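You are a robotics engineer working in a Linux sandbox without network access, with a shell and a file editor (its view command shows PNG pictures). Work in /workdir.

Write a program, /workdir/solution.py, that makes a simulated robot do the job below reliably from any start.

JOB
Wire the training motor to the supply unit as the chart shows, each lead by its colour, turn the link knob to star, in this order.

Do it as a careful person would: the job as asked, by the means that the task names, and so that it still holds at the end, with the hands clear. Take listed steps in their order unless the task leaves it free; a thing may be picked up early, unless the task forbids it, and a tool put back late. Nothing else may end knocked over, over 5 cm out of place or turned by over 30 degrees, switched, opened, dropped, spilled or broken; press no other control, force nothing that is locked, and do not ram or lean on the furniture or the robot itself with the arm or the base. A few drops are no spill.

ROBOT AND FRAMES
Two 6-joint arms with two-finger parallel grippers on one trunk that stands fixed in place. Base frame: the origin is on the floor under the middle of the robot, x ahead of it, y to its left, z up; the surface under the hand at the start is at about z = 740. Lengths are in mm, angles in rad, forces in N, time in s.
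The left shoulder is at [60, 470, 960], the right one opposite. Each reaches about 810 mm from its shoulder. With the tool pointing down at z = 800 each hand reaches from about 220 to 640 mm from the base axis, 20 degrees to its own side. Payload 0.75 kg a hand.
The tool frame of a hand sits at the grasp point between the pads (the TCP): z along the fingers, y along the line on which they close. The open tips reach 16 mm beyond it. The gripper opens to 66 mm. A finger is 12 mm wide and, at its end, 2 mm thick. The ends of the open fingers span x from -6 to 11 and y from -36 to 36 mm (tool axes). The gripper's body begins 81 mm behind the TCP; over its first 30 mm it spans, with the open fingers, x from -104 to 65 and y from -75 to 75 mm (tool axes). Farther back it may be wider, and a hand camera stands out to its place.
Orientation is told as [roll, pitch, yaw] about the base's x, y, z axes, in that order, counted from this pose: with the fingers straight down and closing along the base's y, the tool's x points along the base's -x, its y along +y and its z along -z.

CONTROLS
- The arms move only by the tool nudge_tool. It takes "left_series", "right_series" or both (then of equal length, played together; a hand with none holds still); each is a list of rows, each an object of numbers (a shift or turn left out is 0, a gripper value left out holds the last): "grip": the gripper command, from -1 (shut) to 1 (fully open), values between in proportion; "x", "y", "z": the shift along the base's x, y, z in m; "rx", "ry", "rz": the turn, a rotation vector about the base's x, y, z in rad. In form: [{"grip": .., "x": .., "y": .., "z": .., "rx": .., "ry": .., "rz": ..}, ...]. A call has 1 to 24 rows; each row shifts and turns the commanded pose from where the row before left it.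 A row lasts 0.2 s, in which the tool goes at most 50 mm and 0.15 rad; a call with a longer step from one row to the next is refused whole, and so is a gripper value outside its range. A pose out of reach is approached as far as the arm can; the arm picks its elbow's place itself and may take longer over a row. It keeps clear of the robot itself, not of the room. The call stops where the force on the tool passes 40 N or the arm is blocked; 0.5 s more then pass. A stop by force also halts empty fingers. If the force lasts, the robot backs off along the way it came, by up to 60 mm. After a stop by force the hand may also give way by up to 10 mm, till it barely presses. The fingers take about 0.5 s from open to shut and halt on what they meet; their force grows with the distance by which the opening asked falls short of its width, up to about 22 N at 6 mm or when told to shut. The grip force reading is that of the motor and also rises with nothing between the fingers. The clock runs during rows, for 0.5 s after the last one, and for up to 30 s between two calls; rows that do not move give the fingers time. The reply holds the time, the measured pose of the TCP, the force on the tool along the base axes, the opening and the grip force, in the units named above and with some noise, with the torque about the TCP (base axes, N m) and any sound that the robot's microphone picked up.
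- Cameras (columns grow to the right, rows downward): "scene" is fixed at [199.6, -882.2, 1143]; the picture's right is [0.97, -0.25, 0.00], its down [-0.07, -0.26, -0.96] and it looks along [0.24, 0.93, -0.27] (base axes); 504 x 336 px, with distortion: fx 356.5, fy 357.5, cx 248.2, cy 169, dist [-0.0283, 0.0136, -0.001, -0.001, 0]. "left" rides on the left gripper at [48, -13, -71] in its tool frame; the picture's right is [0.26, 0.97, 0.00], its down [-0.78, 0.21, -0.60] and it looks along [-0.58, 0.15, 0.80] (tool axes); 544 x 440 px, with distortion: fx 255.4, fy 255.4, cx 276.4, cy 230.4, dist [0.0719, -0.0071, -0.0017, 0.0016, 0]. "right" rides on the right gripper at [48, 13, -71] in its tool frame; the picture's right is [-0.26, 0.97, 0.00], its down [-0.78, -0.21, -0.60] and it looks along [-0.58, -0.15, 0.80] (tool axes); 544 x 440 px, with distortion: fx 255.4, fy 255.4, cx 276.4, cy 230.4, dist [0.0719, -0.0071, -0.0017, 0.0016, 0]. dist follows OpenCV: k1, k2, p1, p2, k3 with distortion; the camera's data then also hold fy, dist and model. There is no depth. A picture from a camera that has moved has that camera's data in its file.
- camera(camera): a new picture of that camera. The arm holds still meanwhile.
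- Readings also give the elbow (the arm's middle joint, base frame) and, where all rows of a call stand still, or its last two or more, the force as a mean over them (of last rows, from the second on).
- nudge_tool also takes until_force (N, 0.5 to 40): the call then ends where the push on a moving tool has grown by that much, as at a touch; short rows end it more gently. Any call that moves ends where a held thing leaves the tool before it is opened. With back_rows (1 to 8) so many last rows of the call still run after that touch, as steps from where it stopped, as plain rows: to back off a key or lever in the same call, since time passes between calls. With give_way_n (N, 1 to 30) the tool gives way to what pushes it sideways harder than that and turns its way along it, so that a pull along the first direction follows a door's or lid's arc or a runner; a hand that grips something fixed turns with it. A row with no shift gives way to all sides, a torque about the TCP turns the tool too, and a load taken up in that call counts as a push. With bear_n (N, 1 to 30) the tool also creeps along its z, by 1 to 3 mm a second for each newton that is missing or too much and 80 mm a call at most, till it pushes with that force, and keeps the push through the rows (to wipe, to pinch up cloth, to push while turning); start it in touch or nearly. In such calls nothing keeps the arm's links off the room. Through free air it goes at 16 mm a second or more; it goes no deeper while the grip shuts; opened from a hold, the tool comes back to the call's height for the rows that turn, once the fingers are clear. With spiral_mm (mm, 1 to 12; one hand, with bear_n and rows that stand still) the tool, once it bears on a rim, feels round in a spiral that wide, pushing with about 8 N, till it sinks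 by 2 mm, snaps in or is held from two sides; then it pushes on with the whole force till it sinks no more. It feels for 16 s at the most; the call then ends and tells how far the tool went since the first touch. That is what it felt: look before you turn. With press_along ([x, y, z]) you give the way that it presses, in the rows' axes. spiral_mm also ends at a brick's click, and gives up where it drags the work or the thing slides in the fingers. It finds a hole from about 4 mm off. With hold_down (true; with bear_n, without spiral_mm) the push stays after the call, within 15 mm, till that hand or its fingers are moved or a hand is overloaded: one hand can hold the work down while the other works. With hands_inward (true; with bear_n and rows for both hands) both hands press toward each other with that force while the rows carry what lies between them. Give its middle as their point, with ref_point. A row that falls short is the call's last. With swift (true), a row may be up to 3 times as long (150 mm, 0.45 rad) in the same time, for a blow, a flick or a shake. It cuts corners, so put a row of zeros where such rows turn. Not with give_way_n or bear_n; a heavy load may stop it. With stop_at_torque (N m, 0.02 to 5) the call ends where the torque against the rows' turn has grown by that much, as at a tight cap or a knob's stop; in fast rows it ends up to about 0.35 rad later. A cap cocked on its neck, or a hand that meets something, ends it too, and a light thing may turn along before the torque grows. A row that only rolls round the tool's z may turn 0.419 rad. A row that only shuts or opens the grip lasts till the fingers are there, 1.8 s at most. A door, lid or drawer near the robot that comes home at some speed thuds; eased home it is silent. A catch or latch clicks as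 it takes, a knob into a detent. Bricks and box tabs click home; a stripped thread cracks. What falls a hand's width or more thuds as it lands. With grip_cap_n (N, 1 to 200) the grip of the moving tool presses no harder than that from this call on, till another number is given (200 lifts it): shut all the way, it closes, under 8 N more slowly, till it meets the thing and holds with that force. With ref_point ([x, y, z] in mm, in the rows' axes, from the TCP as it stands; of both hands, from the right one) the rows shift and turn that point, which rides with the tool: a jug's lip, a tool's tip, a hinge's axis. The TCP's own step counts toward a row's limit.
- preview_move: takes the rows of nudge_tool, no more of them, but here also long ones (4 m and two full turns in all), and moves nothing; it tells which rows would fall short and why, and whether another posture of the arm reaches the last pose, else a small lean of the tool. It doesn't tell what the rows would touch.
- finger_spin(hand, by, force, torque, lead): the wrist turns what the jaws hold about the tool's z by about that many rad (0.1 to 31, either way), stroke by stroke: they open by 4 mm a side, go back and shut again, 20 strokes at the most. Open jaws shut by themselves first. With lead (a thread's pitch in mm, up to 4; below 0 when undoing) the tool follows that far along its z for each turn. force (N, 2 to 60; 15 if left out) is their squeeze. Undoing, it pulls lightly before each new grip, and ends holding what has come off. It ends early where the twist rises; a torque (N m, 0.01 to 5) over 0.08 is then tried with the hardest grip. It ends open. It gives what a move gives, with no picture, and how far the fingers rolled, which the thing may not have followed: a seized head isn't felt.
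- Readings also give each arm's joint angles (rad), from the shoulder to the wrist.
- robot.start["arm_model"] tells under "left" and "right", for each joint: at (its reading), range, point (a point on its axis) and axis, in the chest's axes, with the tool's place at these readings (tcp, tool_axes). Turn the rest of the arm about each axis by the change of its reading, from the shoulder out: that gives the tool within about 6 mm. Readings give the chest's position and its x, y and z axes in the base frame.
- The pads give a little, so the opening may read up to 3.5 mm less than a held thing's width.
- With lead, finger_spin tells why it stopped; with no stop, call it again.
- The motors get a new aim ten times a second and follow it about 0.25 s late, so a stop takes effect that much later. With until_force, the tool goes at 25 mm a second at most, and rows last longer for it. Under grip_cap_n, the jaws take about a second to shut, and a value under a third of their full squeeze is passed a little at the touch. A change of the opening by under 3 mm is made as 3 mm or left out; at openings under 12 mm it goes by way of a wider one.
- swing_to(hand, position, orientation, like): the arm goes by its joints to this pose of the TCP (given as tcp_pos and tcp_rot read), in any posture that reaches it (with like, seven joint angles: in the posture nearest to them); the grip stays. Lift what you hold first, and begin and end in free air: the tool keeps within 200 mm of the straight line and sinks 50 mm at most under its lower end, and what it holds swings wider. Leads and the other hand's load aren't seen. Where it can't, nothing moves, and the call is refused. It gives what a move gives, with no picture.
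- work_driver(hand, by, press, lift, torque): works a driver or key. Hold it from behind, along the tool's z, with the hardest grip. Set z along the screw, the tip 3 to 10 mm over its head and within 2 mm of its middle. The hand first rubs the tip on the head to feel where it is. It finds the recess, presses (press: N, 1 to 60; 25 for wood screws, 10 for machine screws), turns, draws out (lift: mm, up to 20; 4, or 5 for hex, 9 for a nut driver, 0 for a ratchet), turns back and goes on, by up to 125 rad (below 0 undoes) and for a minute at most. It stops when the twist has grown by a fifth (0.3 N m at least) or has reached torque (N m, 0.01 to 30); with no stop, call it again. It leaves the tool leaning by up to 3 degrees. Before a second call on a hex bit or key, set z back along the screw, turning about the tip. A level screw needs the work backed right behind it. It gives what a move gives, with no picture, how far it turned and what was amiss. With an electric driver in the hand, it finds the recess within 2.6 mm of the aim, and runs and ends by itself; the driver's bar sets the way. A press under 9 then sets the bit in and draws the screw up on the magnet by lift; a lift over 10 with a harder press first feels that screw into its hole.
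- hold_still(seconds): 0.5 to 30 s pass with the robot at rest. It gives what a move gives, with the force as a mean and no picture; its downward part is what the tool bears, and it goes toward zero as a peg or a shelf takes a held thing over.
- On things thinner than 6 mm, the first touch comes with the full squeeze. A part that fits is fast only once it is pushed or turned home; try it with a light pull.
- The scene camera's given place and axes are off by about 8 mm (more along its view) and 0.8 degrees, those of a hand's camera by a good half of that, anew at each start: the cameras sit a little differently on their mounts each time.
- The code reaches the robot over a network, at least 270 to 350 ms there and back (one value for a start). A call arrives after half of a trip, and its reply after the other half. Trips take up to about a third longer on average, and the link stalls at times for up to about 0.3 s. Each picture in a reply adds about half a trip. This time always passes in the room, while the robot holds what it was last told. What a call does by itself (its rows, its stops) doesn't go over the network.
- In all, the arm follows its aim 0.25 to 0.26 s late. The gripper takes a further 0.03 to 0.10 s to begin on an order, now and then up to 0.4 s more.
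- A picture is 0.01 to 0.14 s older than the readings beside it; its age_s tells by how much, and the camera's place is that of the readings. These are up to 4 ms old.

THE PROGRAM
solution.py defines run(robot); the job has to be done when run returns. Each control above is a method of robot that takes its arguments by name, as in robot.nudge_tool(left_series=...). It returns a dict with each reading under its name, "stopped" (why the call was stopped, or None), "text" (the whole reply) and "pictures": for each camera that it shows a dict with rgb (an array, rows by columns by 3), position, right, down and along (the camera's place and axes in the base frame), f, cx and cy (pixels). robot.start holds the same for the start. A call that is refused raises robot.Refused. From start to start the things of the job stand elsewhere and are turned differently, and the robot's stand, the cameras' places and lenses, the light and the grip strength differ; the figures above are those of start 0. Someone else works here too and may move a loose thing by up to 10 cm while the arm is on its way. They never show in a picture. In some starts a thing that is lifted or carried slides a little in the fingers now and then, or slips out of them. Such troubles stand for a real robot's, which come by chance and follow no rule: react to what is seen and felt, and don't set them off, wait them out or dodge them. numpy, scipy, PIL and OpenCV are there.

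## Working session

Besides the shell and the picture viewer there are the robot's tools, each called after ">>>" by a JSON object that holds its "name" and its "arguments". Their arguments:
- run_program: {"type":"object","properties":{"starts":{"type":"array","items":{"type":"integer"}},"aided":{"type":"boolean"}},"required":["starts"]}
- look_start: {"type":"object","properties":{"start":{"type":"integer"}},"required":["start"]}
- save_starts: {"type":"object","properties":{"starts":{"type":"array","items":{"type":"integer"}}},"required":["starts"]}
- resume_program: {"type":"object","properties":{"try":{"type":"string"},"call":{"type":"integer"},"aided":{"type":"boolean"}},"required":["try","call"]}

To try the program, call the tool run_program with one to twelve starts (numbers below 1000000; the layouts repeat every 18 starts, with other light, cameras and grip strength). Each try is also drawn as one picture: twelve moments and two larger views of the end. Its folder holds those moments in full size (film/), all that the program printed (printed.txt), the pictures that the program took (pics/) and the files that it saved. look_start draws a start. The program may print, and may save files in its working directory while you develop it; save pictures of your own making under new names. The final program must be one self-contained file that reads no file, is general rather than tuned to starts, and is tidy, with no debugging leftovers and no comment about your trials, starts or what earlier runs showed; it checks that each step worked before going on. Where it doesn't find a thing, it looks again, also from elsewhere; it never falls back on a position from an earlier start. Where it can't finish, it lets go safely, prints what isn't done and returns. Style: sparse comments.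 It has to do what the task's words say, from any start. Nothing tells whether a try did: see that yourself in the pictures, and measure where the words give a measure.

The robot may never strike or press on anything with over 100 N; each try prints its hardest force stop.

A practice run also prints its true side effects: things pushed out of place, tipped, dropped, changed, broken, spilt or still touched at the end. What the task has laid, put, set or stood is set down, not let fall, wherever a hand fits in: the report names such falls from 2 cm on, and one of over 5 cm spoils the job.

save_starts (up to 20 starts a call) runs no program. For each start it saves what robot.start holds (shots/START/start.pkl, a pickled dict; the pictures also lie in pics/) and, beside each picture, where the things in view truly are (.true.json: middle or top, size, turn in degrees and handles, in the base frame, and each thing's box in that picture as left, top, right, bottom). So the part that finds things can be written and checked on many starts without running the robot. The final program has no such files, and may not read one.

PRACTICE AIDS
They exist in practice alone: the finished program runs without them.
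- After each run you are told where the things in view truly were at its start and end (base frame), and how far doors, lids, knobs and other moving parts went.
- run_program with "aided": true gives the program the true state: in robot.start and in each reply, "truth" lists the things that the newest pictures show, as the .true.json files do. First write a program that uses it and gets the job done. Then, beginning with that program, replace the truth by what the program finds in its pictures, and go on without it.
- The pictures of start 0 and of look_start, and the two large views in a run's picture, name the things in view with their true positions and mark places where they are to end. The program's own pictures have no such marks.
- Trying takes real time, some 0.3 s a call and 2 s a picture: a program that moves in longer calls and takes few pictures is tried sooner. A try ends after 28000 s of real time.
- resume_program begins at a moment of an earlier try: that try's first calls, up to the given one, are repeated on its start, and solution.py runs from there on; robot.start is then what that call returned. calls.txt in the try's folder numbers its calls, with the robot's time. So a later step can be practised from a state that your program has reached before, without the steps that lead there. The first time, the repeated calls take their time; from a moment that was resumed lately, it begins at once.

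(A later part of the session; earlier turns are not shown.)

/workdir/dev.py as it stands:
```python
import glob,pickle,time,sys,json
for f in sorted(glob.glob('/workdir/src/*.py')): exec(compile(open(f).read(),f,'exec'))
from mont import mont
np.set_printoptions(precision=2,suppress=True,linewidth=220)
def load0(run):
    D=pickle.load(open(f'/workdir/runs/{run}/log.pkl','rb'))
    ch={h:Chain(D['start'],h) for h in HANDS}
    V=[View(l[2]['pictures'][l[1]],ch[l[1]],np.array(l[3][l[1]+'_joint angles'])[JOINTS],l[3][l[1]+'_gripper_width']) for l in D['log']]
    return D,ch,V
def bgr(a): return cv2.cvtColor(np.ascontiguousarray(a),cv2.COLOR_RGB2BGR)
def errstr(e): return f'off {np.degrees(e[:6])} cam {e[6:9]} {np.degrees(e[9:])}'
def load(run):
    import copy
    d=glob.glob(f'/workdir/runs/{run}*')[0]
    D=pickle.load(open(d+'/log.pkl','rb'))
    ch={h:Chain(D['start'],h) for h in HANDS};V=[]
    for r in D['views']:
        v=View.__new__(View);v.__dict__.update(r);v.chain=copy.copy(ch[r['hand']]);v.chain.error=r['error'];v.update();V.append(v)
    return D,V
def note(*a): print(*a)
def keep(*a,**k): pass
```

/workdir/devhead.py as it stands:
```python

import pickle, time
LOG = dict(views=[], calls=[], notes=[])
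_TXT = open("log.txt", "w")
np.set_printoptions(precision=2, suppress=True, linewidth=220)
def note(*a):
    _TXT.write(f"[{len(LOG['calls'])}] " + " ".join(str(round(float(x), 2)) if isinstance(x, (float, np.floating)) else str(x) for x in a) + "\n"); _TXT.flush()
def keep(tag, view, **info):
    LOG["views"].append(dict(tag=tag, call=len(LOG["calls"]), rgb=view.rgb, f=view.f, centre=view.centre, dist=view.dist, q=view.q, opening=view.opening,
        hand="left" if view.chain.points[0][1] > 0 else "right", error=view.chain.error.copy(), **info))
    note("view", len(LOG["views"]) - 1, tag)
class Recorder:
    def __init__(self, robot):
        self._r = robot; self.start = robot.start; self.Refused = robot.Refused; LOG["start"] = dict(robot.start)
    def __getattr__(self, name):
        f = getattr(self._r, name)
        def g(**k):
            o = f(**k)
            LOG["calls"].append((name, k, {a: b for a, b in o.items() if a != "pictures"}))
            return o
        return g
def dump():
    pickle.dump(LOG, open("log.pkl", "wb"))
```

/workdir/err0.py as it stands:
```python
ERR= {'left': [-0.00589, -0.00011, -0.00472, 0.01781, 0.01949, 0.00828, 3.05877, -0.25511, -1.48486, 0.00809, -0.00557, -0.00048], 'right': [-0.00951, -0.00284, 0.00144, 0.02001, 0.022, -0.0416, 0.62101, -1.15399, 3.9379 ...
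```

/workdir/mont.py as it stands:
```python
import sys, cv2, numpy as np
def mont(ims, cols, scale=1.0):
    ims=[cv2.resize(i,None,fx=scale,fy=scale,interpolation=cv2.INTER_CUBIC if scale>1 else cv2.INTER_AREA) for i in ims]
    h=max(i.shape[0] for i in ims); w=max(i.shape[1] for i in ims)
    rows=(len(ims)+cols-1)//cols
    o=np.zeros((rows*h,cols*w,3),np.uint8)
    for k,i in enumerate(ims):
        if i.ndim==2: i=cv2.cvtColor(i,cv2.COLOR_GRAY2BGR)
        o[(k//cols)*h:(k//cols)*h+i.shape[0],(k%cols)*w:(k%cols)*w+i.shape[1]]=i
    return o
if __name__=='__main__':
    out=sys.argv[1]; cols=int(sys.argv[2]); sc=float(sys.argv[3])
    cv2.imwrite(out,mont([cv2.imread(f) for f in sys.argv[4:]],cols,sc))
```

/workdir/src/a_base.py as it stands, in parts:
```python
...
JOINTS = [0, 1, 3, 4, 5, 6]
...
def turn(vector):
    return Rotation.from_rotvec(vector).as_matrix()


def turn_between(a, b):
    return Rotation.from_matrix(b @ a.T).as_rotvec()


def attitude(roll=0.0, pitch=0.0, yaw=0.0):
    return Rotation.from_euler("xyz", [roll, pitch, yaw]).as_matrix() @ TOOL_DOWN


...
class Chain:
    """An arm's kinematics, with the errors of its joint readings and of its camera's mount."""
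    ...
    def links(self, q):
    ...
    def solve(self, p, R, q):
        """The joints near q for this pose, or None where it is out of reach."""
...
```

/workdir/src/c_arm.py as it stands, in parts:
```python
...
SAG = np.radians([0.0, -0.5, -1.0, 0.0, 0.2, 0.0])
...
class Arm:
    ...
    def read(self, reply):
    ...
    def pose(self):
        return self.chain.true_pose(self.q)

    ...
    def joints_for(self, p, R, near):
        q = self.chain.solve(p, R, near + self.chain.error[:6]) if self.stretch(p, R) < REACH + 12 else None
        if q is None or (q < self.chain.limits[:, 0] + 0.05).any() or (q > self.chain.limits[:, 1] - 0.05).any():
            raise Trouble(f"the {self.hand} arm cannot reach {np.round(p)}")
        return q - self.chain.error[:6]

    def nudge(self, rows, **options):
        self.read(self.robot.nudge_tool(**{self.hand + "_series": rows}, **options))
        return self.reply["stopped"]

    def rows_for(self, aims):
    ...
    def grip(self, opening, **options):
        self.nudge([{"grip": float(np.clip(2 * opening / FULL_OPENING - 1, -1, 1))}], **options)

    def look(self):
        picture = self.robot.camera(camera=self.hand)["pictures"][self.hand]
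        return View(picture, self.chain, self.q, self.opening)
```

View /workdir/v/a.png

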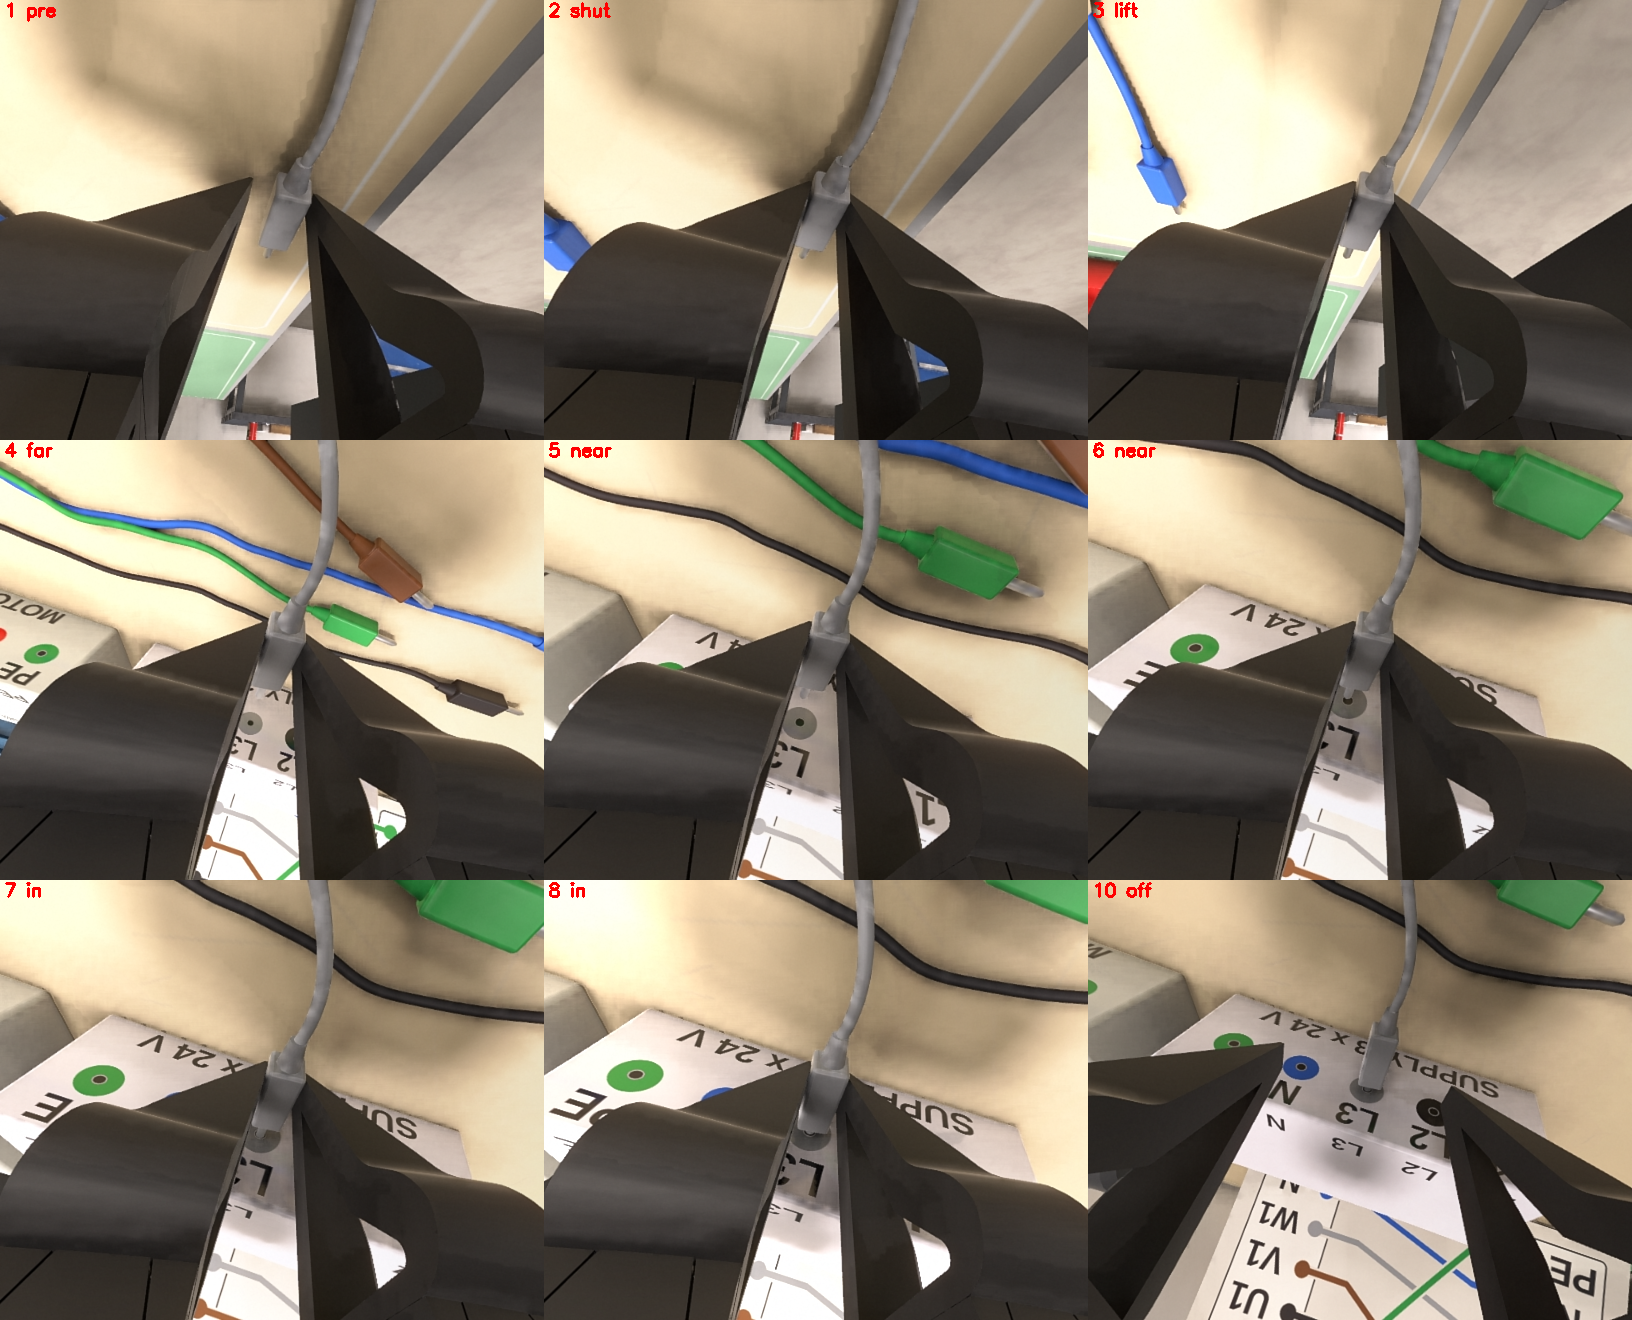

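```bash
cd /workdir; python3 -c "
exec(open('dev.py').read())
D,V=load('006')
for i,c in enumerate(D['calls']):
    t=[x for x in c[2].get('truth',[]) if x['name']=='grey plug' and x['centre'][1]>0]
    if i>8: print(i+1,c[0][:5],c[2].get('left_tcp_pos'),c[2].get('left_contact_force'),t[0] if t else None, [l for l in c[2]['text'].split('\n') if 'sound' in l or 'hear' in l or 'click' in l])
cv2.imwrite('v/a.png',mont([bgr(V[i].rgb[130:290,210:350]) for i in (2,6,7,8,9,10)],3,3.5))
" | cut -c1-200 | sed "s/'name': 'grey plug', //; s/'size': \[13.0, 13.0, 48.0\], //"
```

```text
10 camer None None {'centre': [294.0, 230.0, 746.0], 'yaw': 50.0, 'tilt': 90, 'foot_top_z': [740.0, 753.0]} []
11 nudge [296.6, 212.8, 758.1] [-3.1, 4.1, 3.2] {'centre': [298.0, 229.0, 747.0], 'yaw': 39.0, 'tilt': 91, 'foot_top_z': [740.0, 754.0]} []
12 camer None None {'centre': [298.0, 229.0, 747.0], 'yaw': 38.0, 'tilt': 91, 'foot_top_z': [740.0, 754.0]} []
13 nudge [296.4, 212.6, 809.6] [-0.9, -1.0, -4.7] {'centre': [297.0, 228.0, 799.0], 'yaw': 33.0, 'tilt': 91, 'foot_top_z': [792.0, 806.0]} []
14 camer None None {'centre': [297.0, 228.0, 799.0], 'yaw': 31.0, 'tilt': 90, 'foot_top_z': [792.0, 806.0]} []
15 nudge [407.1, 133.9, 826.7] [-4.8, 4.0, 2.0] {'centre': [422.0, 134.0, 815.0], 'yaw': -87.0, 'tilt': 91, 'foot_top_z': [807.0, 824.0]} []
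16 camer None None {'centre': [422.0, 134.0, 815.0], 'yaw': -87.0, 'tilt': 91, 'foot_top_z': [807.0, 824.0]} []
17 nudge [449.0, 131.9, 800.0] [-7.3, 4.3, 1.7] {'centre': [464.0, 132.0, 788.0], 'yaw': -88.0, 'tilt': 91, 'foot_top_z': [780.0, 797.0]} []
18 nudge [463.9, 129.9, 799.4] [-6.3, 4.0, 1.9] {'centre': [479.0, 130.0, 788.0], 'yaw': -88.0, 'tilt': 91, 'foot_top_z': [780.0, 797.0]} []
19 camer None None {'centre': [479.0, 130.0, 788.0], 'yaw': -88.0, 'tilt': 91, 'foot_top_z': [780.0, 797.0]} []
20 nudge [474.0, 131.4, 800.6] [-7.2, 5.3, 2.8] {'centre': [489.0, 131.0, 789.0], 'yaw': -89.0, 'tilt': 91, 'foot_top_z': [781.0, 798.0]} []
21 nudge [481.1, 132.1, 800.2] [-7.1, 4.7, 1.2] {'centre': [496.0, 132.0, 789.0], 'yaw': -87.0, 'tilt': 91, 'foot_top_z': [781.0, 797.0]} []
22 nudge [486.1, 130.9, 800.6] [-4.0, 2.2, 1.3] {'centre': [501.0, 131.0, 789.0], 'yaw': -88.0, 'tilt': 91, 'foot_top_z': [781.0, 797.0]} []
23 camer None None {'centre': [501.0, 131.0, 789.0], 'yaw': -88.0, 'tilt': 91, 'foot_top_z': [781.0, 797.0]} []
24 nudge [489.4, 131.5, 800.3] [-6.4, 4.6, 1.9] {'centre': [504.0, 131.0, 789.0], 'yaw': -88.0, 'tilt': 91, 'foot_top_z': [781.0, 797.0]} []
25 nudge [492.3, 131.4, 800.2] [-5.4, 3.0, 0.3] {'centre': [507.0, 131.0, 789.0], 'yaw': -89.0, 'tilt': 91, 'foot_top_z': [781.0, 797.0]} []
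26 nudge [493.9, 131.8, 799.3] [-7.3, 4.6, 2.6] {'centre': [508.0, 131.0, 788.0], 'yaw': -88.0, 'tilt': 91, 'foot_top_z': [780.0, 796.0]} []
27 camer None None {'centre': [508.0, 131.0, 788.0], 'yaw': -88.0, 'tilt': 91, 'foot_top_z': [780.0, 796.0]} []
28 nudge [496.1, 131.7, 799.2] [-10.0, 7.2, 3.2] {'centre': [510.0, 132.0, 788.0], 'yaw': -89.0, 'tilt': 91, 'foot_top_z': [779.0, 796.0]} []
29 nudge [497.4, 131.3, 798.8] [-14.4, 9.4, 4.4] {'centre': [512.0, 131.0, 787.0], 'yaw': -88.0, 'tilt': 91, 'foot_top_z': [779.0, 796.0]} []
30 nudge [501.1, 131.1, 798.6] [-20.7, 12.5, 5.6] {'centre': [515.0, 131.0, 787.0], 'yaw': -84.0, 'tilt': 92, 'foot_top_z': [779.0, 796.0]} []
31 nudge [501.5, 130.4, 798.2] [-23.3, 13.5, 7.8] {'centre': [515.0, 131.0, 787.0], 'yaw': -80.0, 'tilt': 92, 'foot_top_z': [778.0, 796.0]} []
32 nudge [501.8, 130.1, 797.3] [-27.4, 14.5, 7.9] {'centre': [515.0, 130.0, 787.0], 'yaw': -75.0, 'tilt': 94, 'foot_top_z': [778.0, 796.0]} []
33 nudge [501.9, 129.7, 796.9] [-0.9, 1.6, 2.9] {'centre': [515.0, 130.0, 787.0], 'yaw': -70.0, 'tilt': 94, 'foot_top_z': [777.0, 796.0]} []
34 camer None None {'centre': [515.0, 130.0, 787.0], 'yaw': -70.0, 'tilt': 94, 'foot_top_z': [777.0, 796.0]} []
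35 nudge [502.0, 129.8, 796.9] [-0.6, 0.2, -0.3] {'centre': [515.0, 130.0, 787.0], 'yaw': -78.0, 'tilt': 92, 'foot_top_z': [779.0, 796.0]} []
36 camer None None {'centre': [515.0, 130.0, 787.0], 'yaw': -78.0, 'tilt': 92, 'foot_top_z': [779.0, 796.0]} []
37 nudge [491.9, 131.1, 834.3] [7.4, -5.4, -3.7] {'centre': [515.0, 130.0, 787.0], 'yaw': -78.0, 'tilt': 92, 'foot_top_z': [779.0, 796.0]} []
38 nudge [491.5, 131.0, 834.5] [6.5, -4.3, -3.2] {'centre': [515.0, 130.0, 787.0], 'yaw': -78.0, 'tilt': 92, 'foot_top_z': [779.0, 796.0]} []
39 camer None None {'centre': [515.0, 130.0, 787.0], 'yaw': -78.0, 'tilt': 92, 'foot_top_z': [779.0, 796.0]} []
```

View /workdir/v/a.png

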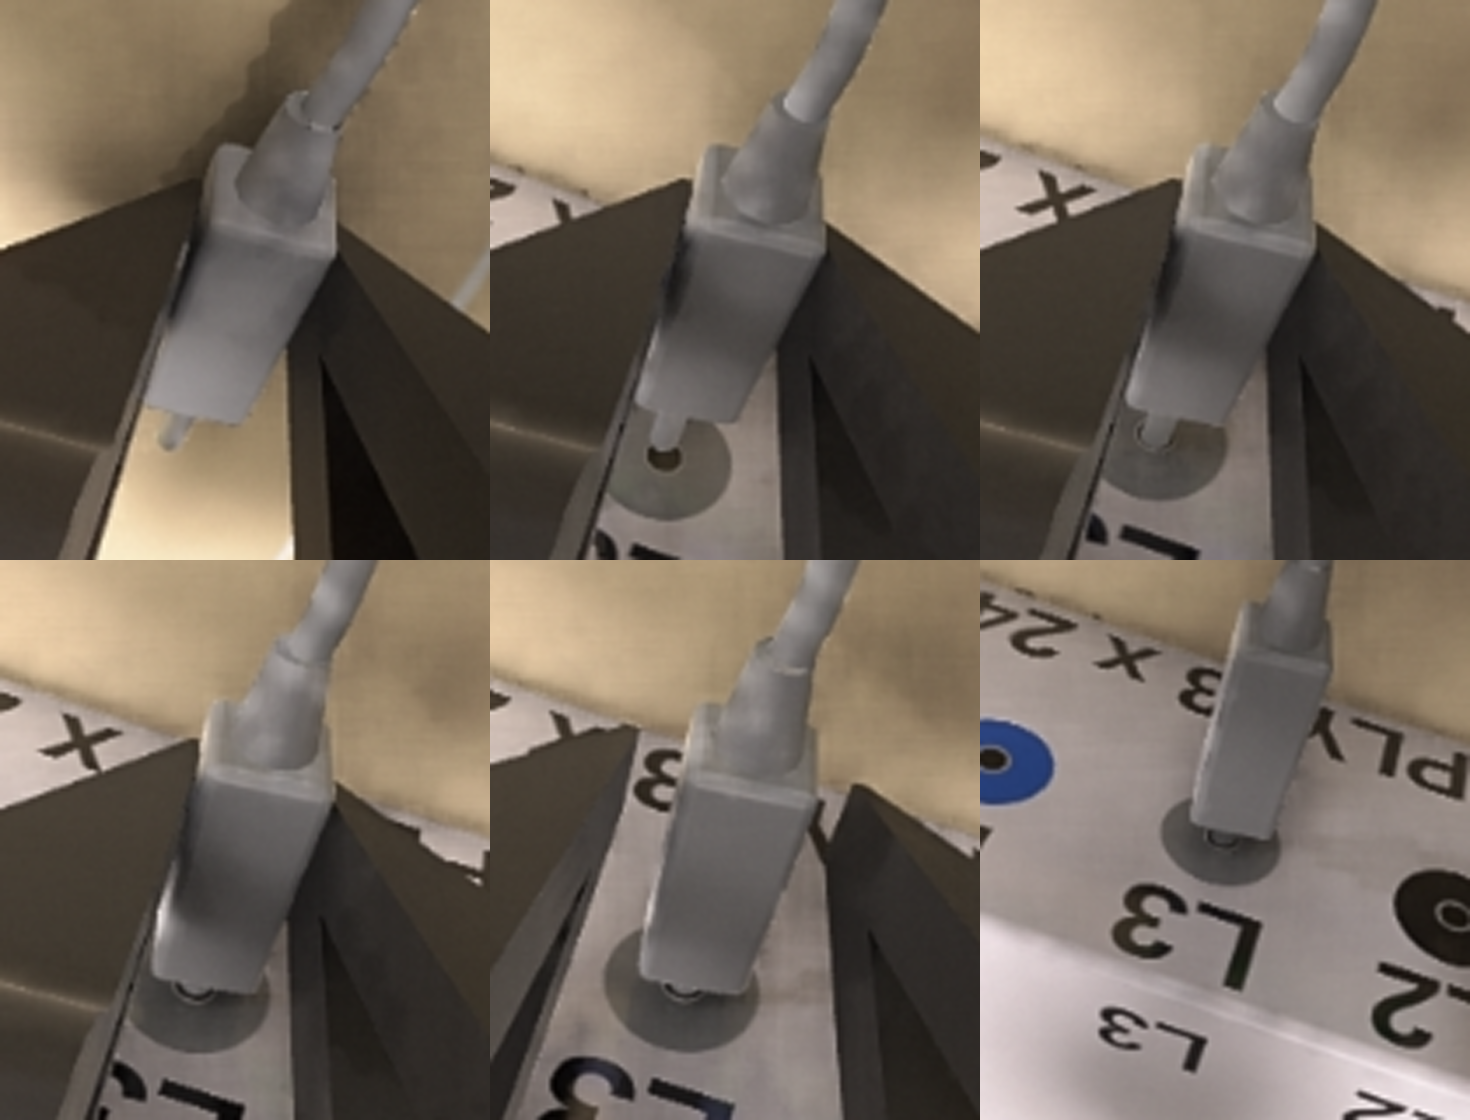

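```bash
cd /workdir; cat > exp_head.py <<'E'
def run(robot):
    robot=Recorder(robot)
    try: go(robot)
    finally: dump()
def tr(a,name='grey plug',sg=1):
    t=[x for x in a.reply.get('truth',[]) if x['name']==name and x['centre'][1]*sg>0]
    return [(x['centre'],x['yaw'],x['tilt']) for x in t]
def extra(a): return [l for l in a.reply['text'].split('\n') if not l.startswith(('left','right','chest','time'))]
def rep(a,*s): note(*s,a.pose[0],'F',a.force,a.reply[a.hand+'_moment'],'w',a.opening,tr(a),extra(a),a.reply['time_s'])
E
cat src/a_base.py src/c_arm.py devhead.py err0.py exp_head.py > solution.py; cat >> solution.py <<'E'
def go(robot):
    D=robot.start
    robot.start={**S0,**{k:v for k,v in D.items() if k not in('pictures','arm_model')}}
    a=Arm(robot,'left'); a.chain.error=np.array(ERR['left'])
    rep(a,'start')
    for f in (6,10,15,20,25,30):
        a.nudge([{'x':0.}]*8,bear_n=f,press_along=[1,0,0]); rep(a,'bear',f)
    keep('in',a.look())
    a.grip(24); rep(a,'open'); keep('open',a.look())
E
cat > mks0.py <<'E'
import pickle,sys,numpy as np
s=pickle.load(open(f'/workdir/shots/{sys.argv[1]}/start.pkl','rb'))
print('S0=',{'arm_model':s['arm_model'],'chest position':s['chest position'],'pictures':{h:{k:[float(x) for x in s['pictures'][h][k]] for k in('position','right','down','along')} for h in('left','right')}})
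E
python3 mks0.py 0 >> solution.py
```

```text
(no output)
```

>>> {"name": "resume_program", "arguments": {"try": "runs/006_start0", "call": 25, "aided": true}}

```text
start 0: the program ran to its end; ended at 54 s after 9 calls; force stops 2, the hardest at 40 N; side effects: none; picture: runs/007_start0/film.png
truly, at the start (base frame, mm): brown lead middle [382.0, -70.0, 743.0]; brown plug middle [404.0, 182.0, 746.0], turned -11.0 degrees; brown plug middle [390.0, -327.0, 746.0], turned 40.0 degrees; black lead middle [463.0, 18.0, 743.0]; black plug middle [465.0, 279.0, 746.0], turned 46.0 degrees; black plug middle [461.0, -245.0, 746.0], turned 55.0 degrees; grey lead middle [294.0, -33.0, 743.0]; grey plug middle [294.0, 230.0, 746.0], turned 50.0 degrees; grey plug middle [294.0, -294.0, 746.0], turned 46.0 degrees; blue lead middle [422.0, 34.0, 743.0]; blue plug middle [414.0, 296.0, 746.0], turned 80.0 degrees; blue plug middle [433.0, -227.0, 746.0], turned 91.0 degrees; green lead middle [404.0, -78.0, 744.0]; green plug middle [441.0, 179.0, 746.0], turned 155.0 degrees; green plug middle [354.0, -334.0, 746.0], turned -29.0 degrees; link knob middle [582.0, -120.0, 830.0], turned to -45.0 degrees (shut -45.0, open 45.0)
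truly, at the end (base frame, mm): brown lead middle [382.0, -70.0, 743.0]; brown plug middle [404.0, 183.0, 746.0], turned 19.0 degrees; brown plug middle [390.0, -327.0, 746.0], turned 20.0 degrees; black lead middle [463.0, 18.0, 743.0]; black plug middle [465.0, 279.0, 746.0], turned 46.0 degrees; black plug middle [461.0, -245.0, 746.0], turned 55.0 degrees; grey lead middle [353.0, -39.0, 745.0]; grey plug middle [511.0, 127.0, 778.0], turned -9.0 degrees; grey plug middle [294.0, -287.0, 746.0], turned 156.0 degrees; blue lead middle [422.0, 34.0, 743.0]; blue plug middle [414.0, 296.0, 746.0], turned 89.0 degrees; blue plug middle [433.0, -227.0, 746.0], turned 85.0 degrees; green lead middle [405.0, -78.0, 744.0]; green plug middle [441.0, 179.0, 746.0], turned 91.0 degrees; green plug middle [354.0, -334.0, 746.0], turned -14.0 degrees; link knob middle [582.0, -120.0, 830.0], turned to -45.0 degrees (shut -45.0, open 45.0)
truly, parts that move: link knob turns from -45 (shut) to 45 (open) degrees: -45 at the start, -45 to -45 on the way, -45 at the end
```

```bash
cd /workdir; cat runs/007*/log.txt
```

```text
[0] start [491.5  133.37 800.66] F [-6.1  2.4  1.2] [0.05, 0.1, 0.11] w 12.0 [([507.0, 131.0, 789.0], -89.0, 91)] [] 38.1
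[1] bear 6 [495.66 133.13 798.88] F [-13.1   8.1   4.4] [-0.06, -0.15, 0.19] w 12.0 [([511.0, 131.0, 787.0], -85.0, 92)] [] 40.6
[2] bear 10 [497.35 132.29 797.19] F [-18.8  10.7   6.1] [-0.09, -0.2, 0.23] w 12.0 [([512.0, 131.0, 786.0], -73.0, 94)] [] 43.1
[3] bear 15 [498.92 131.18 793.9 ] F [-24.7  15.    8.2] [-0.06, -0.17, 0.25] w 12.3 [([512.0, 130.0, 785.0], -51.0, 99)] [] 45.6
[4] bear 20 [500.12 130.76 791.5 ] F [-30.5  17.   12.4] [-0.07, -0.06, 0.19] w 12.3 [([512.0, 130.0, 784.0], -42.0, 103)] [] 48.1
[5] bear 25 [500.25 130.48 791.13] F [ 3.2 -1.5  4.1] [0.01, 0.21, -0.05] w 12.3 [([512.0, 130.0, 783.0], -40.0, 103)] ['stops so far: 1, the hardest at 40 N', 'stopped in row 3 (left hand): the force on the tool passed its limit at 40 N (the readings are from after the stop); the commanded pose is now the measured one'] 49.6
[6] bear 30 [503.47 129.93 788.68] F [ 8.1 -5.1  0.7] [-0.03, 0.29, 0.01] w 12.3 [([512.0, 130.0, 783.0], -36.0, 104)] ['stops so far: 2, the hardest at 40 N', 'stopped in row 6 (left hand): the force on the tool passed its limit at 40 N (the readings are from after the stop); the commanded pose is now the measured one'] 51.5
[7] view 0 in
[8] open [502.86 130.17 788.24] F [ 5.6 -3.6 -1.4] [-0.03, 0.04, 0.06] w 24.1 [([511.0, 127.0, 778.0], -9.0, 116)] ['stops so far: 2, the hardest at 40 N'] 53.3
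[9] view 1 open
```

```bash
cd /workdir; cat > t10.py <<'E'
exec(open('dev.py').read())
D,V=load('006')
c=Chain(D['start'],'left')
p,R=np.array(D['start']['left_tcp_pos'])+[1.7,0,8],attitude()
for i,(n,k,o) in enumerate(D['calls'][:32]):
    if 'left_series' not in k: continue
    for r in k['left_series']:
        p=p+1000*np.array([r.get(a,0) for a in 'xyz']);R=turn([r.get(a,0) for a in('rx','ry','rz')])@R
    q=np.array(o['left_joint angles'])[JOINTS];qc=c.solve(p,R,q)
    pp,_,P,A=c.links(q);J=np.r_[np.cross(A,pp-P).T/1e3,A.T]
    if i>15: print(i+1,'lag',np.degrees(qc-q),'tau',-J.T@np.r_[o['left_contact_force'],o['left_moment']],o['left_contact_force'],o['left_moment'])
print(J)
E
python3 t10.py
```

```text
17 lag [-0.42  0.23 -1.85  0.6   0.3  -0.53] tau [-0.72 -0.38 -2.56 -0.24 -1.38 -0.08] [-7.3, 4.3, 1.7] [-0.04, -0.05, 0.08]
18 lag [-0.39  0.08 -1.93  0.31  0.76 -0.36] tau [-0.46 -0.08 -2.05 -0.17 -1.15 -0.06] [-6.3, 4.0, 1.9] [-0.08, -0.07, 0.06]
20 lag [-0.3   0.16 -1.98 -0.33  0.69  0.28] tau [-0.19  0.18 -2.29 -0.07 -1.39 -0.04] [-7.2, 5.3, 2.8] [-0.05, -0.09, 0.05]
21 lag [-0.3   0.15 -2.03 -0.37  0.62  0.36] tau [-0.36 -0.62 -2.61 -0.15 -1.43 -0.06] [-7.1, 4.7, 1.2] [-0.06, -0.06, 0.06]
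22 lag [-0.26  0.22 -1.91 -0.03  0.55  0.12] tau [-0.37 -0.04 -1.24 -0.13 -0.79 -0.05] [-4.0, 2.2, 1.3] [0.02, 0.03, 0.05]
24 lag [-0.24  0.19 -2.04 -0.04  0.59 -0.04] tau [-0.15 -0.13 -2.14 -0.04 -1.27 -0.03] [-6.4, 4.6, 1.9] [-0.03, -0.09, 0.04]
25 lag [-0.25  0.08 -1.75 -0.27  0.22  0.19] tau [-0.46 -0.91 -2.18 -0.19 -1.23 -0.08] [-5.4, 3.0, 0.3] [0.04, 0.1, 0.07]
26 lag [-0.3   0.13 -2.23 -0.46  0.29  0.13] tau [-0.4  -0.07 -2.36 -0.21 -1.56 -0.09] [-7.3, 4.6, 2.6] [0.01, 0.14, 0.07]
28 lag [-0.35  0.22 -2.35 -0.06  0.2   0.19] tau [-0.13 -0.08 -3.22 -0.07 -1.98 -0.08] [-10.0, 7.2, 3.2] [-0.04, -0.14, 0.1]
29 lag [-0.62  0.18 -2.36 -0.38 -0.56 -0.04] tau [-0.59 -0.16 -4.5  -0.23 -2.8  -0.16] [-14.4, 9.4, 4.4] [-0.06, -0.16, 0.18]
30 lag [-0.91  0.22 -2.79 -0.32 -0.89 -0.35] tau [-1.27 -0.62 -6.54 -0.48 -4.02 -0.22] [-20.7, 12.5, 5.6] [-0.09, -0.11, 0.23]
31 lag [-1.21  0.27 -3.31 -0.44 -0.78 -0.22] tau [-1.74  0.19 -6.74 -0.52 -4.36 -0.2 ] [-23.3, 13.5, 7.8] [-0.08, -0.17, 0.22]
32 lag [-1.52  0.37 -3.79 -1.05 -1.24  0.07] tau [-2.63 -0.49 -8.15 -0.75 -5.2  -0.23] [-27.4, 14.5, 7.9] [-0.02, -0.09, 0.25]
[[-0.34 -0.13 -0.28 -0.08 -0.15 -0.  ]
 [-0.44  0.1   0.21 -0.1   0.11  0.  ]
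 [-0.   -0.56 -0.32  0.   -0.06 -0.  ]
 [ 0.    0.61  0.61 -0.67  0.61 -0.25]
 [ 0.    0.79  0.79  0.51  0.79  0.2 ]
 [-1.    0.    0.    0.54 -0.    0.95]]
```

```bash
cd /workdir; cat > t11.py <<'E'
exec(open('dev.py').read())
def gather(start,calls,h):
    c=Chain(start,h);p,R=np.array(start[h+'_tcp_pos'])+[1.7,0,8],attitude();out=[]
    for n,k,o in calls:
        if h+'_series' not in k: continue
        for r in k[h+'_series']:
            p=p+1000*np.array([r.get(a,0) for a in 'xyz']);R=turn([r.get(a,0) for a in('rx','ry','rz')])@R
        if o['stopped']: break
        q=np.array(o[h+'_joint angles'])[JOINTS];qc=c.solve(p,R,q)
        if qc is None or abs(qc-q).max()>.08: continue
        pp,RR,P,A=c.links(q);J=np.r_[np.cross(A,pp-P).T/1e3,A.T]
        ms=[(0.6,(P[1]+P[2])/2,2),(0.6,(P[2]+P[4])/2,3),(0.8,P[4]+(pp-P[4])*.45-RR[:,0]*15,6)]
        g=np.array([sum(np.dot(A[j],np.cross(cc-P[j],[0,0,-9.81*m]))/1e3 for m,cc,n in ms if j<n) for j in range(6)])
        out.append((qc-q,J,np.r_[o[h+'_contact_force'],o[h+'_moment']],g,q))
    return out
dat=[]
for run in('004_start0','005_start0'):
    D=pickle.load(open(f'runs/{run}/log.pkl','rb'));dat+=gather(D['start'],[m[:3] for m in D['moves']],'left')
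D,V=load('006');dat+=gather(D['start'],D['calls'],'left')
lag,J,W,g,q=map(np.array,zip(*dat))
def model(x,mode):
    l=lag-np.einsum('nij,j->ni',np.linalg.inv(J),np.r_[x[6:9]/1e3,0,0,0])
    tau=-(l*np.exp(x[:6])-g*x[9:15]-x[15:21])
    w=np.exp(np.r_[0,x[21:26]]);S=np.r_[1,1,1,[np.exp(x[26])]*3]
    A=J.transpose(0,2,1)*S*w[:,None]
    return np.linalg.solve(A.transpose(0,2,1)@A+np.exp(x[27])*np.eye(6),A.transpose(0,2,1)@(tau*w)[...,None])[...,0]*S
x0=np.r_[np.log([100,200,200,40,100,20]),np.zeros(15),np.zeros(5),-2,-5]
f=least_squares(lambda x:np.r_[((model(x,0)-W)*[1,1,1,15,15,15]).ravel(),(x-x0)*.1],x0,loss='soft_l1')
print('K',np.exp(f.x[:6]),f.x[6:21],np.exp(f.x[21:]));print((model(f.x,0)-W).std(0),W.std(0))
print(np.c_[model(f.x,0),W][-8:])
E
python3 t11.py
```

```text
K [  69.65  132.62  220.48  513.79  145.09 1060.14] [-1.02 -0.73 -4.51 -0.   -0.38 -2.24 -6.17 -2.43  0.96 -0.18  0.41  0.61 -0.26  2.19  1.87] [0.44 2.45 0.45 0.58 0.29 0.02 0.  ]
[1.8  1.69 1.08 0.05 0.07 0.06] [6.3  5.24 2.32 0.06 0.08 0.08]
[[ -7.09   4.95   2.15  -0.03  -0.04   0.03  -6.4    4.6    1.9   -0.03  -0.09   0.04]
 [ -4.82   2.94   2.23  -0.03  -0.01   0.03  -5.4    3.     0.3    0.04   0.1    0.07]
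 [ -9.28   6.04   2.62  -0.07  -0.01   0.06  -7.3    4.6    2.6    0.01   0.14   0.07]
 [-10.61   7.34   3.25  -0.02  -0.04   0.   -10.     7.2    3.2   -0.04  -0.14   0.1 ]
 [-12.28   7.48   4.65  -0.04   0.02   0.07 -14.4    9.4    4.4   -0.06  -0.16   0.18]
 [-17.15  10.38   5.78  -0.05   0.02   0.1  -20.7   12.5    5.6   -0.09  -0.11   0.23]
 [-22.24  13.41   6.1   -0.07   0.01   0.1  -23.3   13.5    7.8   -0.08  -0.17   0.22]
 [-28.29  16.55   7.73  -0.12   0.05   0.13 -27.4   14.5    7.9   -0.02  -0.09   0.25]]
```

```bash
cd /workdir; cat src/a_base.py src/c_arm.py devhead.py err0.py exp_head.py > solution.py; cat >> solution.py <<'E'
def go(robot):
    D=robot.start
    robot.start={**S0,**{k:v for k,v in D.items() if k not in('pictures','arm_model')}}
    a=Arm(robot,'left'); a.chain.error=np.array(ERR['left']); c=a.chain
    K=np.array([90,170,200,45,130,30.])
    rep(a,'start')
    p0,R0=a.pose; F0=np.array([-6.3,4.2,1.7]); hold=np.array([-34.88,0,22.41])
    lag0=np.radians([-0.25,0.08,-1.75,-0.27,0.22,0.19]); aim=a.q+lag0
    lag0=np.radians([-0.3,0.15,-1.95,-0.15,0.5,0.1])
    x=np.array([1.,0,0])
    for f in (1,2,4,6,6,8,8,10,10,12,12,14,14,16,18,20,22):
        s=(a.pose[0]-p0)@x
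        q=a.joints_for(p0+(s+.7)*x,R0,a.q)
        p,R,P,A=c.links(q+c.error[:6]); Jv=np.cross(A,p+R@hold-P)/1e3
        new=q+lag0+Jv@(f*x)/K
        a.nudge(a.rows_for([aim+(new-aim)*t for t in(0,.33,.66,1)])); aim=new
        note('f',f,'d',a.pose[0]-p0,np.degrees(turn_between(R0,a.pose[1])),'dF',a.force-F0,'lag',np.degrees(aim-a.q-lag0),tr(a),extra(a))
    keep('in',a.look())
    new=a.q+SAG
    a.nudge(a.rows_for([aim+(new-aim)*t for t in(0,.33,.66,1)])); rep(a,'relax')
    a.grip(24); rep(a,'open'); keep('open',a.look())
E
python3 mks0.py 0 >> solution.py
```

```text
(no output)
```

>>> {"name": "resume_program", "arguments": {"try": "runs/006_start0", "call": 25, "aided": true}}

```text
start 0: the program ran to its end; ended at 67 s after 21 calls; force stops 0; side effects: none; picture: runs/008_start0/film.png
truly, at the start (base frame, mm): brown lead middle [382.0, -70.0, 743.0]; brown plug middle [404.0, 182.0, 746.0], turned -11.0 degrees; brown plug middle [390.0, -327.0, 746.0], turned 40.0 degrees; black lead middle [463.0, 18.0, 743.0]; black plug middle [465.0, 279.0, 746.0], turned 46.0 degrees; black plug middle [461.0, -245.0, 746.0], turned 55.0 degrees; grey lead middle [294.0, -33.0, 743.0]; grey plug middle [294.0, 230.0, 746.0], turned 50.0 degrees; grey plug middle [294.0, -294.0, 746.0], turned 46.0 degrees; blue lead middle [422.0, 34.0, 743.0]; blue plug middle [414.0, 296.0, 746.0], turned 80.0 degrees; blue plug middle [433.0, -227.0, 746.0], turned 91.0 degrees; green lead middle [404.0, -78.0, 744.0]; green plug middle [441.0, 179.0, 746.0], turned 155.0 degrees; green plug middle [354.0, -334.0, 746.0], turned -29.0 degrees; link knob middle [582.0, -120.0, 830.0], turned to -45.0 degrees (shut -45.0, open 45.0)
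truly, at the end (base frame, mm): brown lead middle [382.0, -70.0, 743.0]; brown plug middle [404.0, 182.0, 746.0], turned 126.0 degrees; brown plug middle [390.0, -327.0, 746.0], turned 36.0 degrees; black lead middle [463.0, 18.0, 743.0]; black plug middle [465.0, 279.0, 746.0], turned 46.0 degrees; black plug middle [461.0, -245.0, 746.0], turned 55.0 degrees; grey lead middle [358.0, -37.0, 751.0]; grey plug middle [515.0, 130.0, 787.0], turned -80.0 degrees; grey plug middle [294.0, -285.0, 746.0], turned 167.0 degrees; blue lead middle [422.0, 34.0, 743.0]; blue plug middle [414.0, 296.0, 746.0], turned 80.0 degrees; blue plug middle [433.0, -227.0, 746.0], turned 91.0 degrees; green lead middle [404.0, -78.0, 744.0]; green plug middle [441.0, 179.0, 746.0], turned 155.0 degrees; green plug middle [354.0, -334.0, 746.0], turned -29.0 degrees; link knob middle [582.0, -120.0, 830.0], turned to -45.0 degrees (shut -45.0, open 45.0)
truly, parts that move: link knob turns from -45 (shut) to 45 (open) degrees: -45 at the start, -45 to -45 on the way, -45 at the end
```

```bash
cd /workdir; cat runs/008*/log.txt
```

```text
[0] start [491.5  133.37 800.66] F [-6.1  2.4  1.2] [0.05, 0.1, 0.11] w 12.0 [([507.0, 131.0, 789.0], -89.0, 91)] [] 38.1
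[1] f 1 d [ 0.72  0.23 -0.47] [ 0.06 -0.01 -0.21] dF [-2.   0.8 -0.6] lag [-0.19 -0.09 -0.1  -0.14 -0.05  0.28] [([507.0, 131.0, 788.0], -89.0, 91)] []
[2] f 2 d [ 1.92  0.65 -0.79] [ 0.17  0.26 -0.07] dF [-1.6 -0.5 -1.4] lag [-0.32 -0.31  0.15 -0.32 -0.55  0.27] [([509.0, 132.0, 788.0], -90.0, 91)] []
[3] f 4 d [ 2.6   0.82 -1.05] [ 0.45  0.02 -0.24] dF [-2.1 -0.3 -1.9] lag [-0.9  -0.34 -0.2   0.02 -0.56 -0.01] [([509.0, 132.0, 788.0], -89.0, 91)] []
[4] f 6 d [ 4.19  0.84 -0.98] [ 0.41  0.13 -0.24] dF [-2.  -1.8 -1.8] lag [-1.23 -0.56 -0.07 -0.38 -0.92  0.22] [([511.0, 132.0, 788.0], -90.0, 91)] []
[5] f 6 d [ 4.48  0.74 -1.06] [ 0.33  0.08 -0.12] dF [-5.5  0.5 -0.9] lag [-1.33 -0.38 -0.48 -0.32 -0.61 -0.05] [([511.0, 132.0, 788.0], -90.0, 91)] []
[6] f 8 d [ 4.42  0.94 -0.9 ] [ 0.34  0.31 -0.41] dF [-8.2  0.5 -2.8] lag [-1.68 -0.47 -0.57 -0.9  -1.02  0.56] [([511.0, 132.0, 788.0], -91.0, 91)] []
[7] f 8 d [ 4.55  0.82 -0.87] [ 0.35  0.32 -0.41] dF [-7.9  0.6 -1.8] lag [-1.68 -0.51 -0.47 -0.9  -1.1   0.57] [([511.0, 132.0, 788.0], -91.0, 91)] []
[8] f 10 d [ 5.04  0.63 -0.88] [ 0.41  0.22 -0.23] dF [-4.7 -1.9 -3. ] lag [-2.17 -0.64 -0.57 -0.82 -1.21  0.16] [([512.0, 132.0, 788.0], -91.0, 91)] []
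[9] f 10 d [ 6.76  0.48 -0.86] [ 0.2  -0.2  -0.21] dF [-3.  -3.7 -3.2] lag [-2.14 -0.62 -0.72 -0.7  -0.62  0.12] [([514.0, 131.0, 788.0], -91.0, 91)] []
[10] f 12 d [ 7.54  0.66 -0.69] [ 0.39 -0.02 -0.45] dF [-11.2   0.8  -4.8] lag [-2.61 -0.67 -0.87 -0.94 -1.09  0.36] [([514.0, 131.0, 788.0], -93.0, 90)] []
[11] f 12 d [ 7.79  0.73 -0.54] [ 0.37  0.05 -0.38] dF [-10.   -0.1  -2.4] lag [-2.62 -0.59 -0.97 -0.99 -1.11  0.29] [([515.0, 131.0, 788.0], -93.0, 90)] []
[12] f 14 d [ 8.33  0.77 -0.74] [ 0.4   0.08 -0.53] dF [-13.9   1.1  -1.8] lag [-3.01 -0.76 -1.03 -1.28 -1.33  0.56] [([515.0, 131.0, 788.0], -94.0, 90)] []
[13] f 14 d [ 8.49  0.69 -0.67] [ 0.42  0.12 -0.53] dF [-17.4   3.8  -2. ] lag [-3.05 -0.73 -1.06 -1.27 -1.37  0.51] [([515.0, 131.0, 788.0], -94.0, 90)] []
[14] f 16 d [ 8.74  0.5  -0.67] [ 0.39  0.16 -0.56] dF [-15.2   1.2  -2.5] lag [-3.47 -0.86 -1.15 -1.57 -1.57  0.62] [([515.0, 131.0, 788.0], -94.0, 90)] []
[15] f 18 d [ 8.78  0.47 -0.58] [ 0.5   0.31 -0.37] dF [-16.8  -0.6  -2.4] lag [-3.95 -1.   -1.16 -1.66 -2.    0.31] [([515.0, 131.0, 788.0], -95.0, 90)] []
[16] f 20 d [ 8.81  0.5  -0.55] [ 0.65  0.36 -0.45] dF [-18.8   0.6  -2.4] lag [-4.4  -1.14 -1.19 -1.75 -2.35  0.32] [([515.0, 131.0, 788.0], -95.0, 90)] []
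[17] f 22 d [ 9.05  0.46 -0.57] [ 0.64  0.26 -0.6 ] dF [-16.3  -2.8  -1.4] lag [-4.83 -1.23 -1.39 -1.95 -2.39  0.49] [([515.0, 131.0, 788.0], -95.0, 90)] []
[18] view 0 in
[19] relax [500.42 133.53 800.03] F [ 4.6 -4.8  2.2] [0.09, -0.03, 0.22] w 12.0 [([516.0, 131.0, 788.0], -94.0, 90)] [] 65.2
[20] open [499.17 133.42 799.72] F [-0.5 -0.6  0.2] [-0.07, -0.04, -0.02] w 24.1 [([515.0, 130.0, 787.0], -80.0, 92)] [] 66.5
[21] view 1 open
```

```bash
cd /workdir; python3 - <<'E'
s=open('solution.py').read()
s=s.replace("(1,2,4,6,6,8,8,10,10,12,12,14,14,16,18,20,22)","(3,6,9,12,15,18,22,26,29,32,34,20,10,0,-2,-4,-6,-8,-10,-12,-14)")
s=s.replace("p0+(s+.7)*x,R0","p0+(s+.7*np.sign(f))*x,R0").replace("new=q+lag0+Jv","new=q+(lag0 if f>0 else SAG if f==0 else 2*SAG-lag0)+Jv")
s=s.replace("tr(a),extra(a))\n","tr(a),extra(a))\n        if f<0 and (a.pose[0]-p0)@x<2: break\n")
open('solution.py','w').write(s)
E
```

```text
(no output)
```

>>> {"name": "resume_program", "arguments": {"try": "runs/006_start0", "call": 25, "aided": true}}

```text
start 0: the program ran to its end; ended at 74 s after 25 calls; force stops 1, the hardest at 40 N; side effects: none; picture: runs/009_start0/film.png
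truly, at the start (base frame, mm): brown lead middle [382.0, -70.0, 743.0]; brown plug middle [404.0, 182.0, 746.0], turned -11.0 degrees; brown plug middle [390.0, -327.0, 746.0], turned 40.0 degrees; black lead middle [463.0, 18.0, 743.0]; black plug middle [465.0, 279.0, 746.0], turned 46.0 degrees; black plug middle [461.0, -245.0, 746.0], turned 55.0 degrees; grey lead middle [294.0, -33.0, 743.0]; grey plug middle [294.0, 230.0, 746.0], turned 50.0 degrees; grey plug middle [294.0, -294.0, 746.0], turned 46.0 degrees; blue lead middle [422.0, 34.0, 743.0]; blue plug middle [414.0, 296.0, 746.0], turned 80.0 degrees; blue plug middle [433.0, -227.0, 746.0], turned 91.0 degrees; green lead middle [404.0, -78.0, 744.0]; green plug middle [441.0, 179.0, 746.0], turned 155.0 degrees; green plug middle [354.0, -334.0, 746.0], turned -29.0 degrees; link knob middle [582.0, -120.0, 830.0], turned to -45.0 degrees (shut -45.0, open 45.0)
truly, at the end (base frame, mm): brown lead middle [382.0, -70.0, 743.0]; brown plug middle [404.0, 182.0, 746.0], turned -1.0 degrees; brown plug middle [390.0, -327.0, 746.0], turned 46.0 degrees; black lead middle [463.0, 18.0, 743.0]; black plug middle [465.0, 279.0, 746.0], turned 53.0 degrees; black plug middle [461.0, -245.0, 746.0], turned 58.0 degrees; grey lead middle [345.0, -36.0, 744.0]; grey plug middle [504.0, 144.0, 747.0], turned -158.0 degrees; grey plug middle [295.0, -285.0, 746.0], turned -84.0 degrees; blue lead middle [422.0, 34.0, 743.0]; blue plug middle [414.0, 296.0, 746.0], turned 82.0 degrees; blue plug middle [433.0, -227.0, 746.0], turned 91.0 degrees; green lead middle [405.0, -78.0, 744.0]; green plug middle [441.0, 179.0, 746.0], turned 99.0 degrees; green plug middle [354.0, -334.0, 746.0], turned 0.0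 degrees; link knob middle [582.0, -120.0, 830.0], turned to -45.0 degrees (shut -45.0, open 45.0)
truly, parts that move: link knob turns from -45 (shut) to 45 (open) degrees: -45 at the start, -45 to -45 on the way, -45 at the end
```

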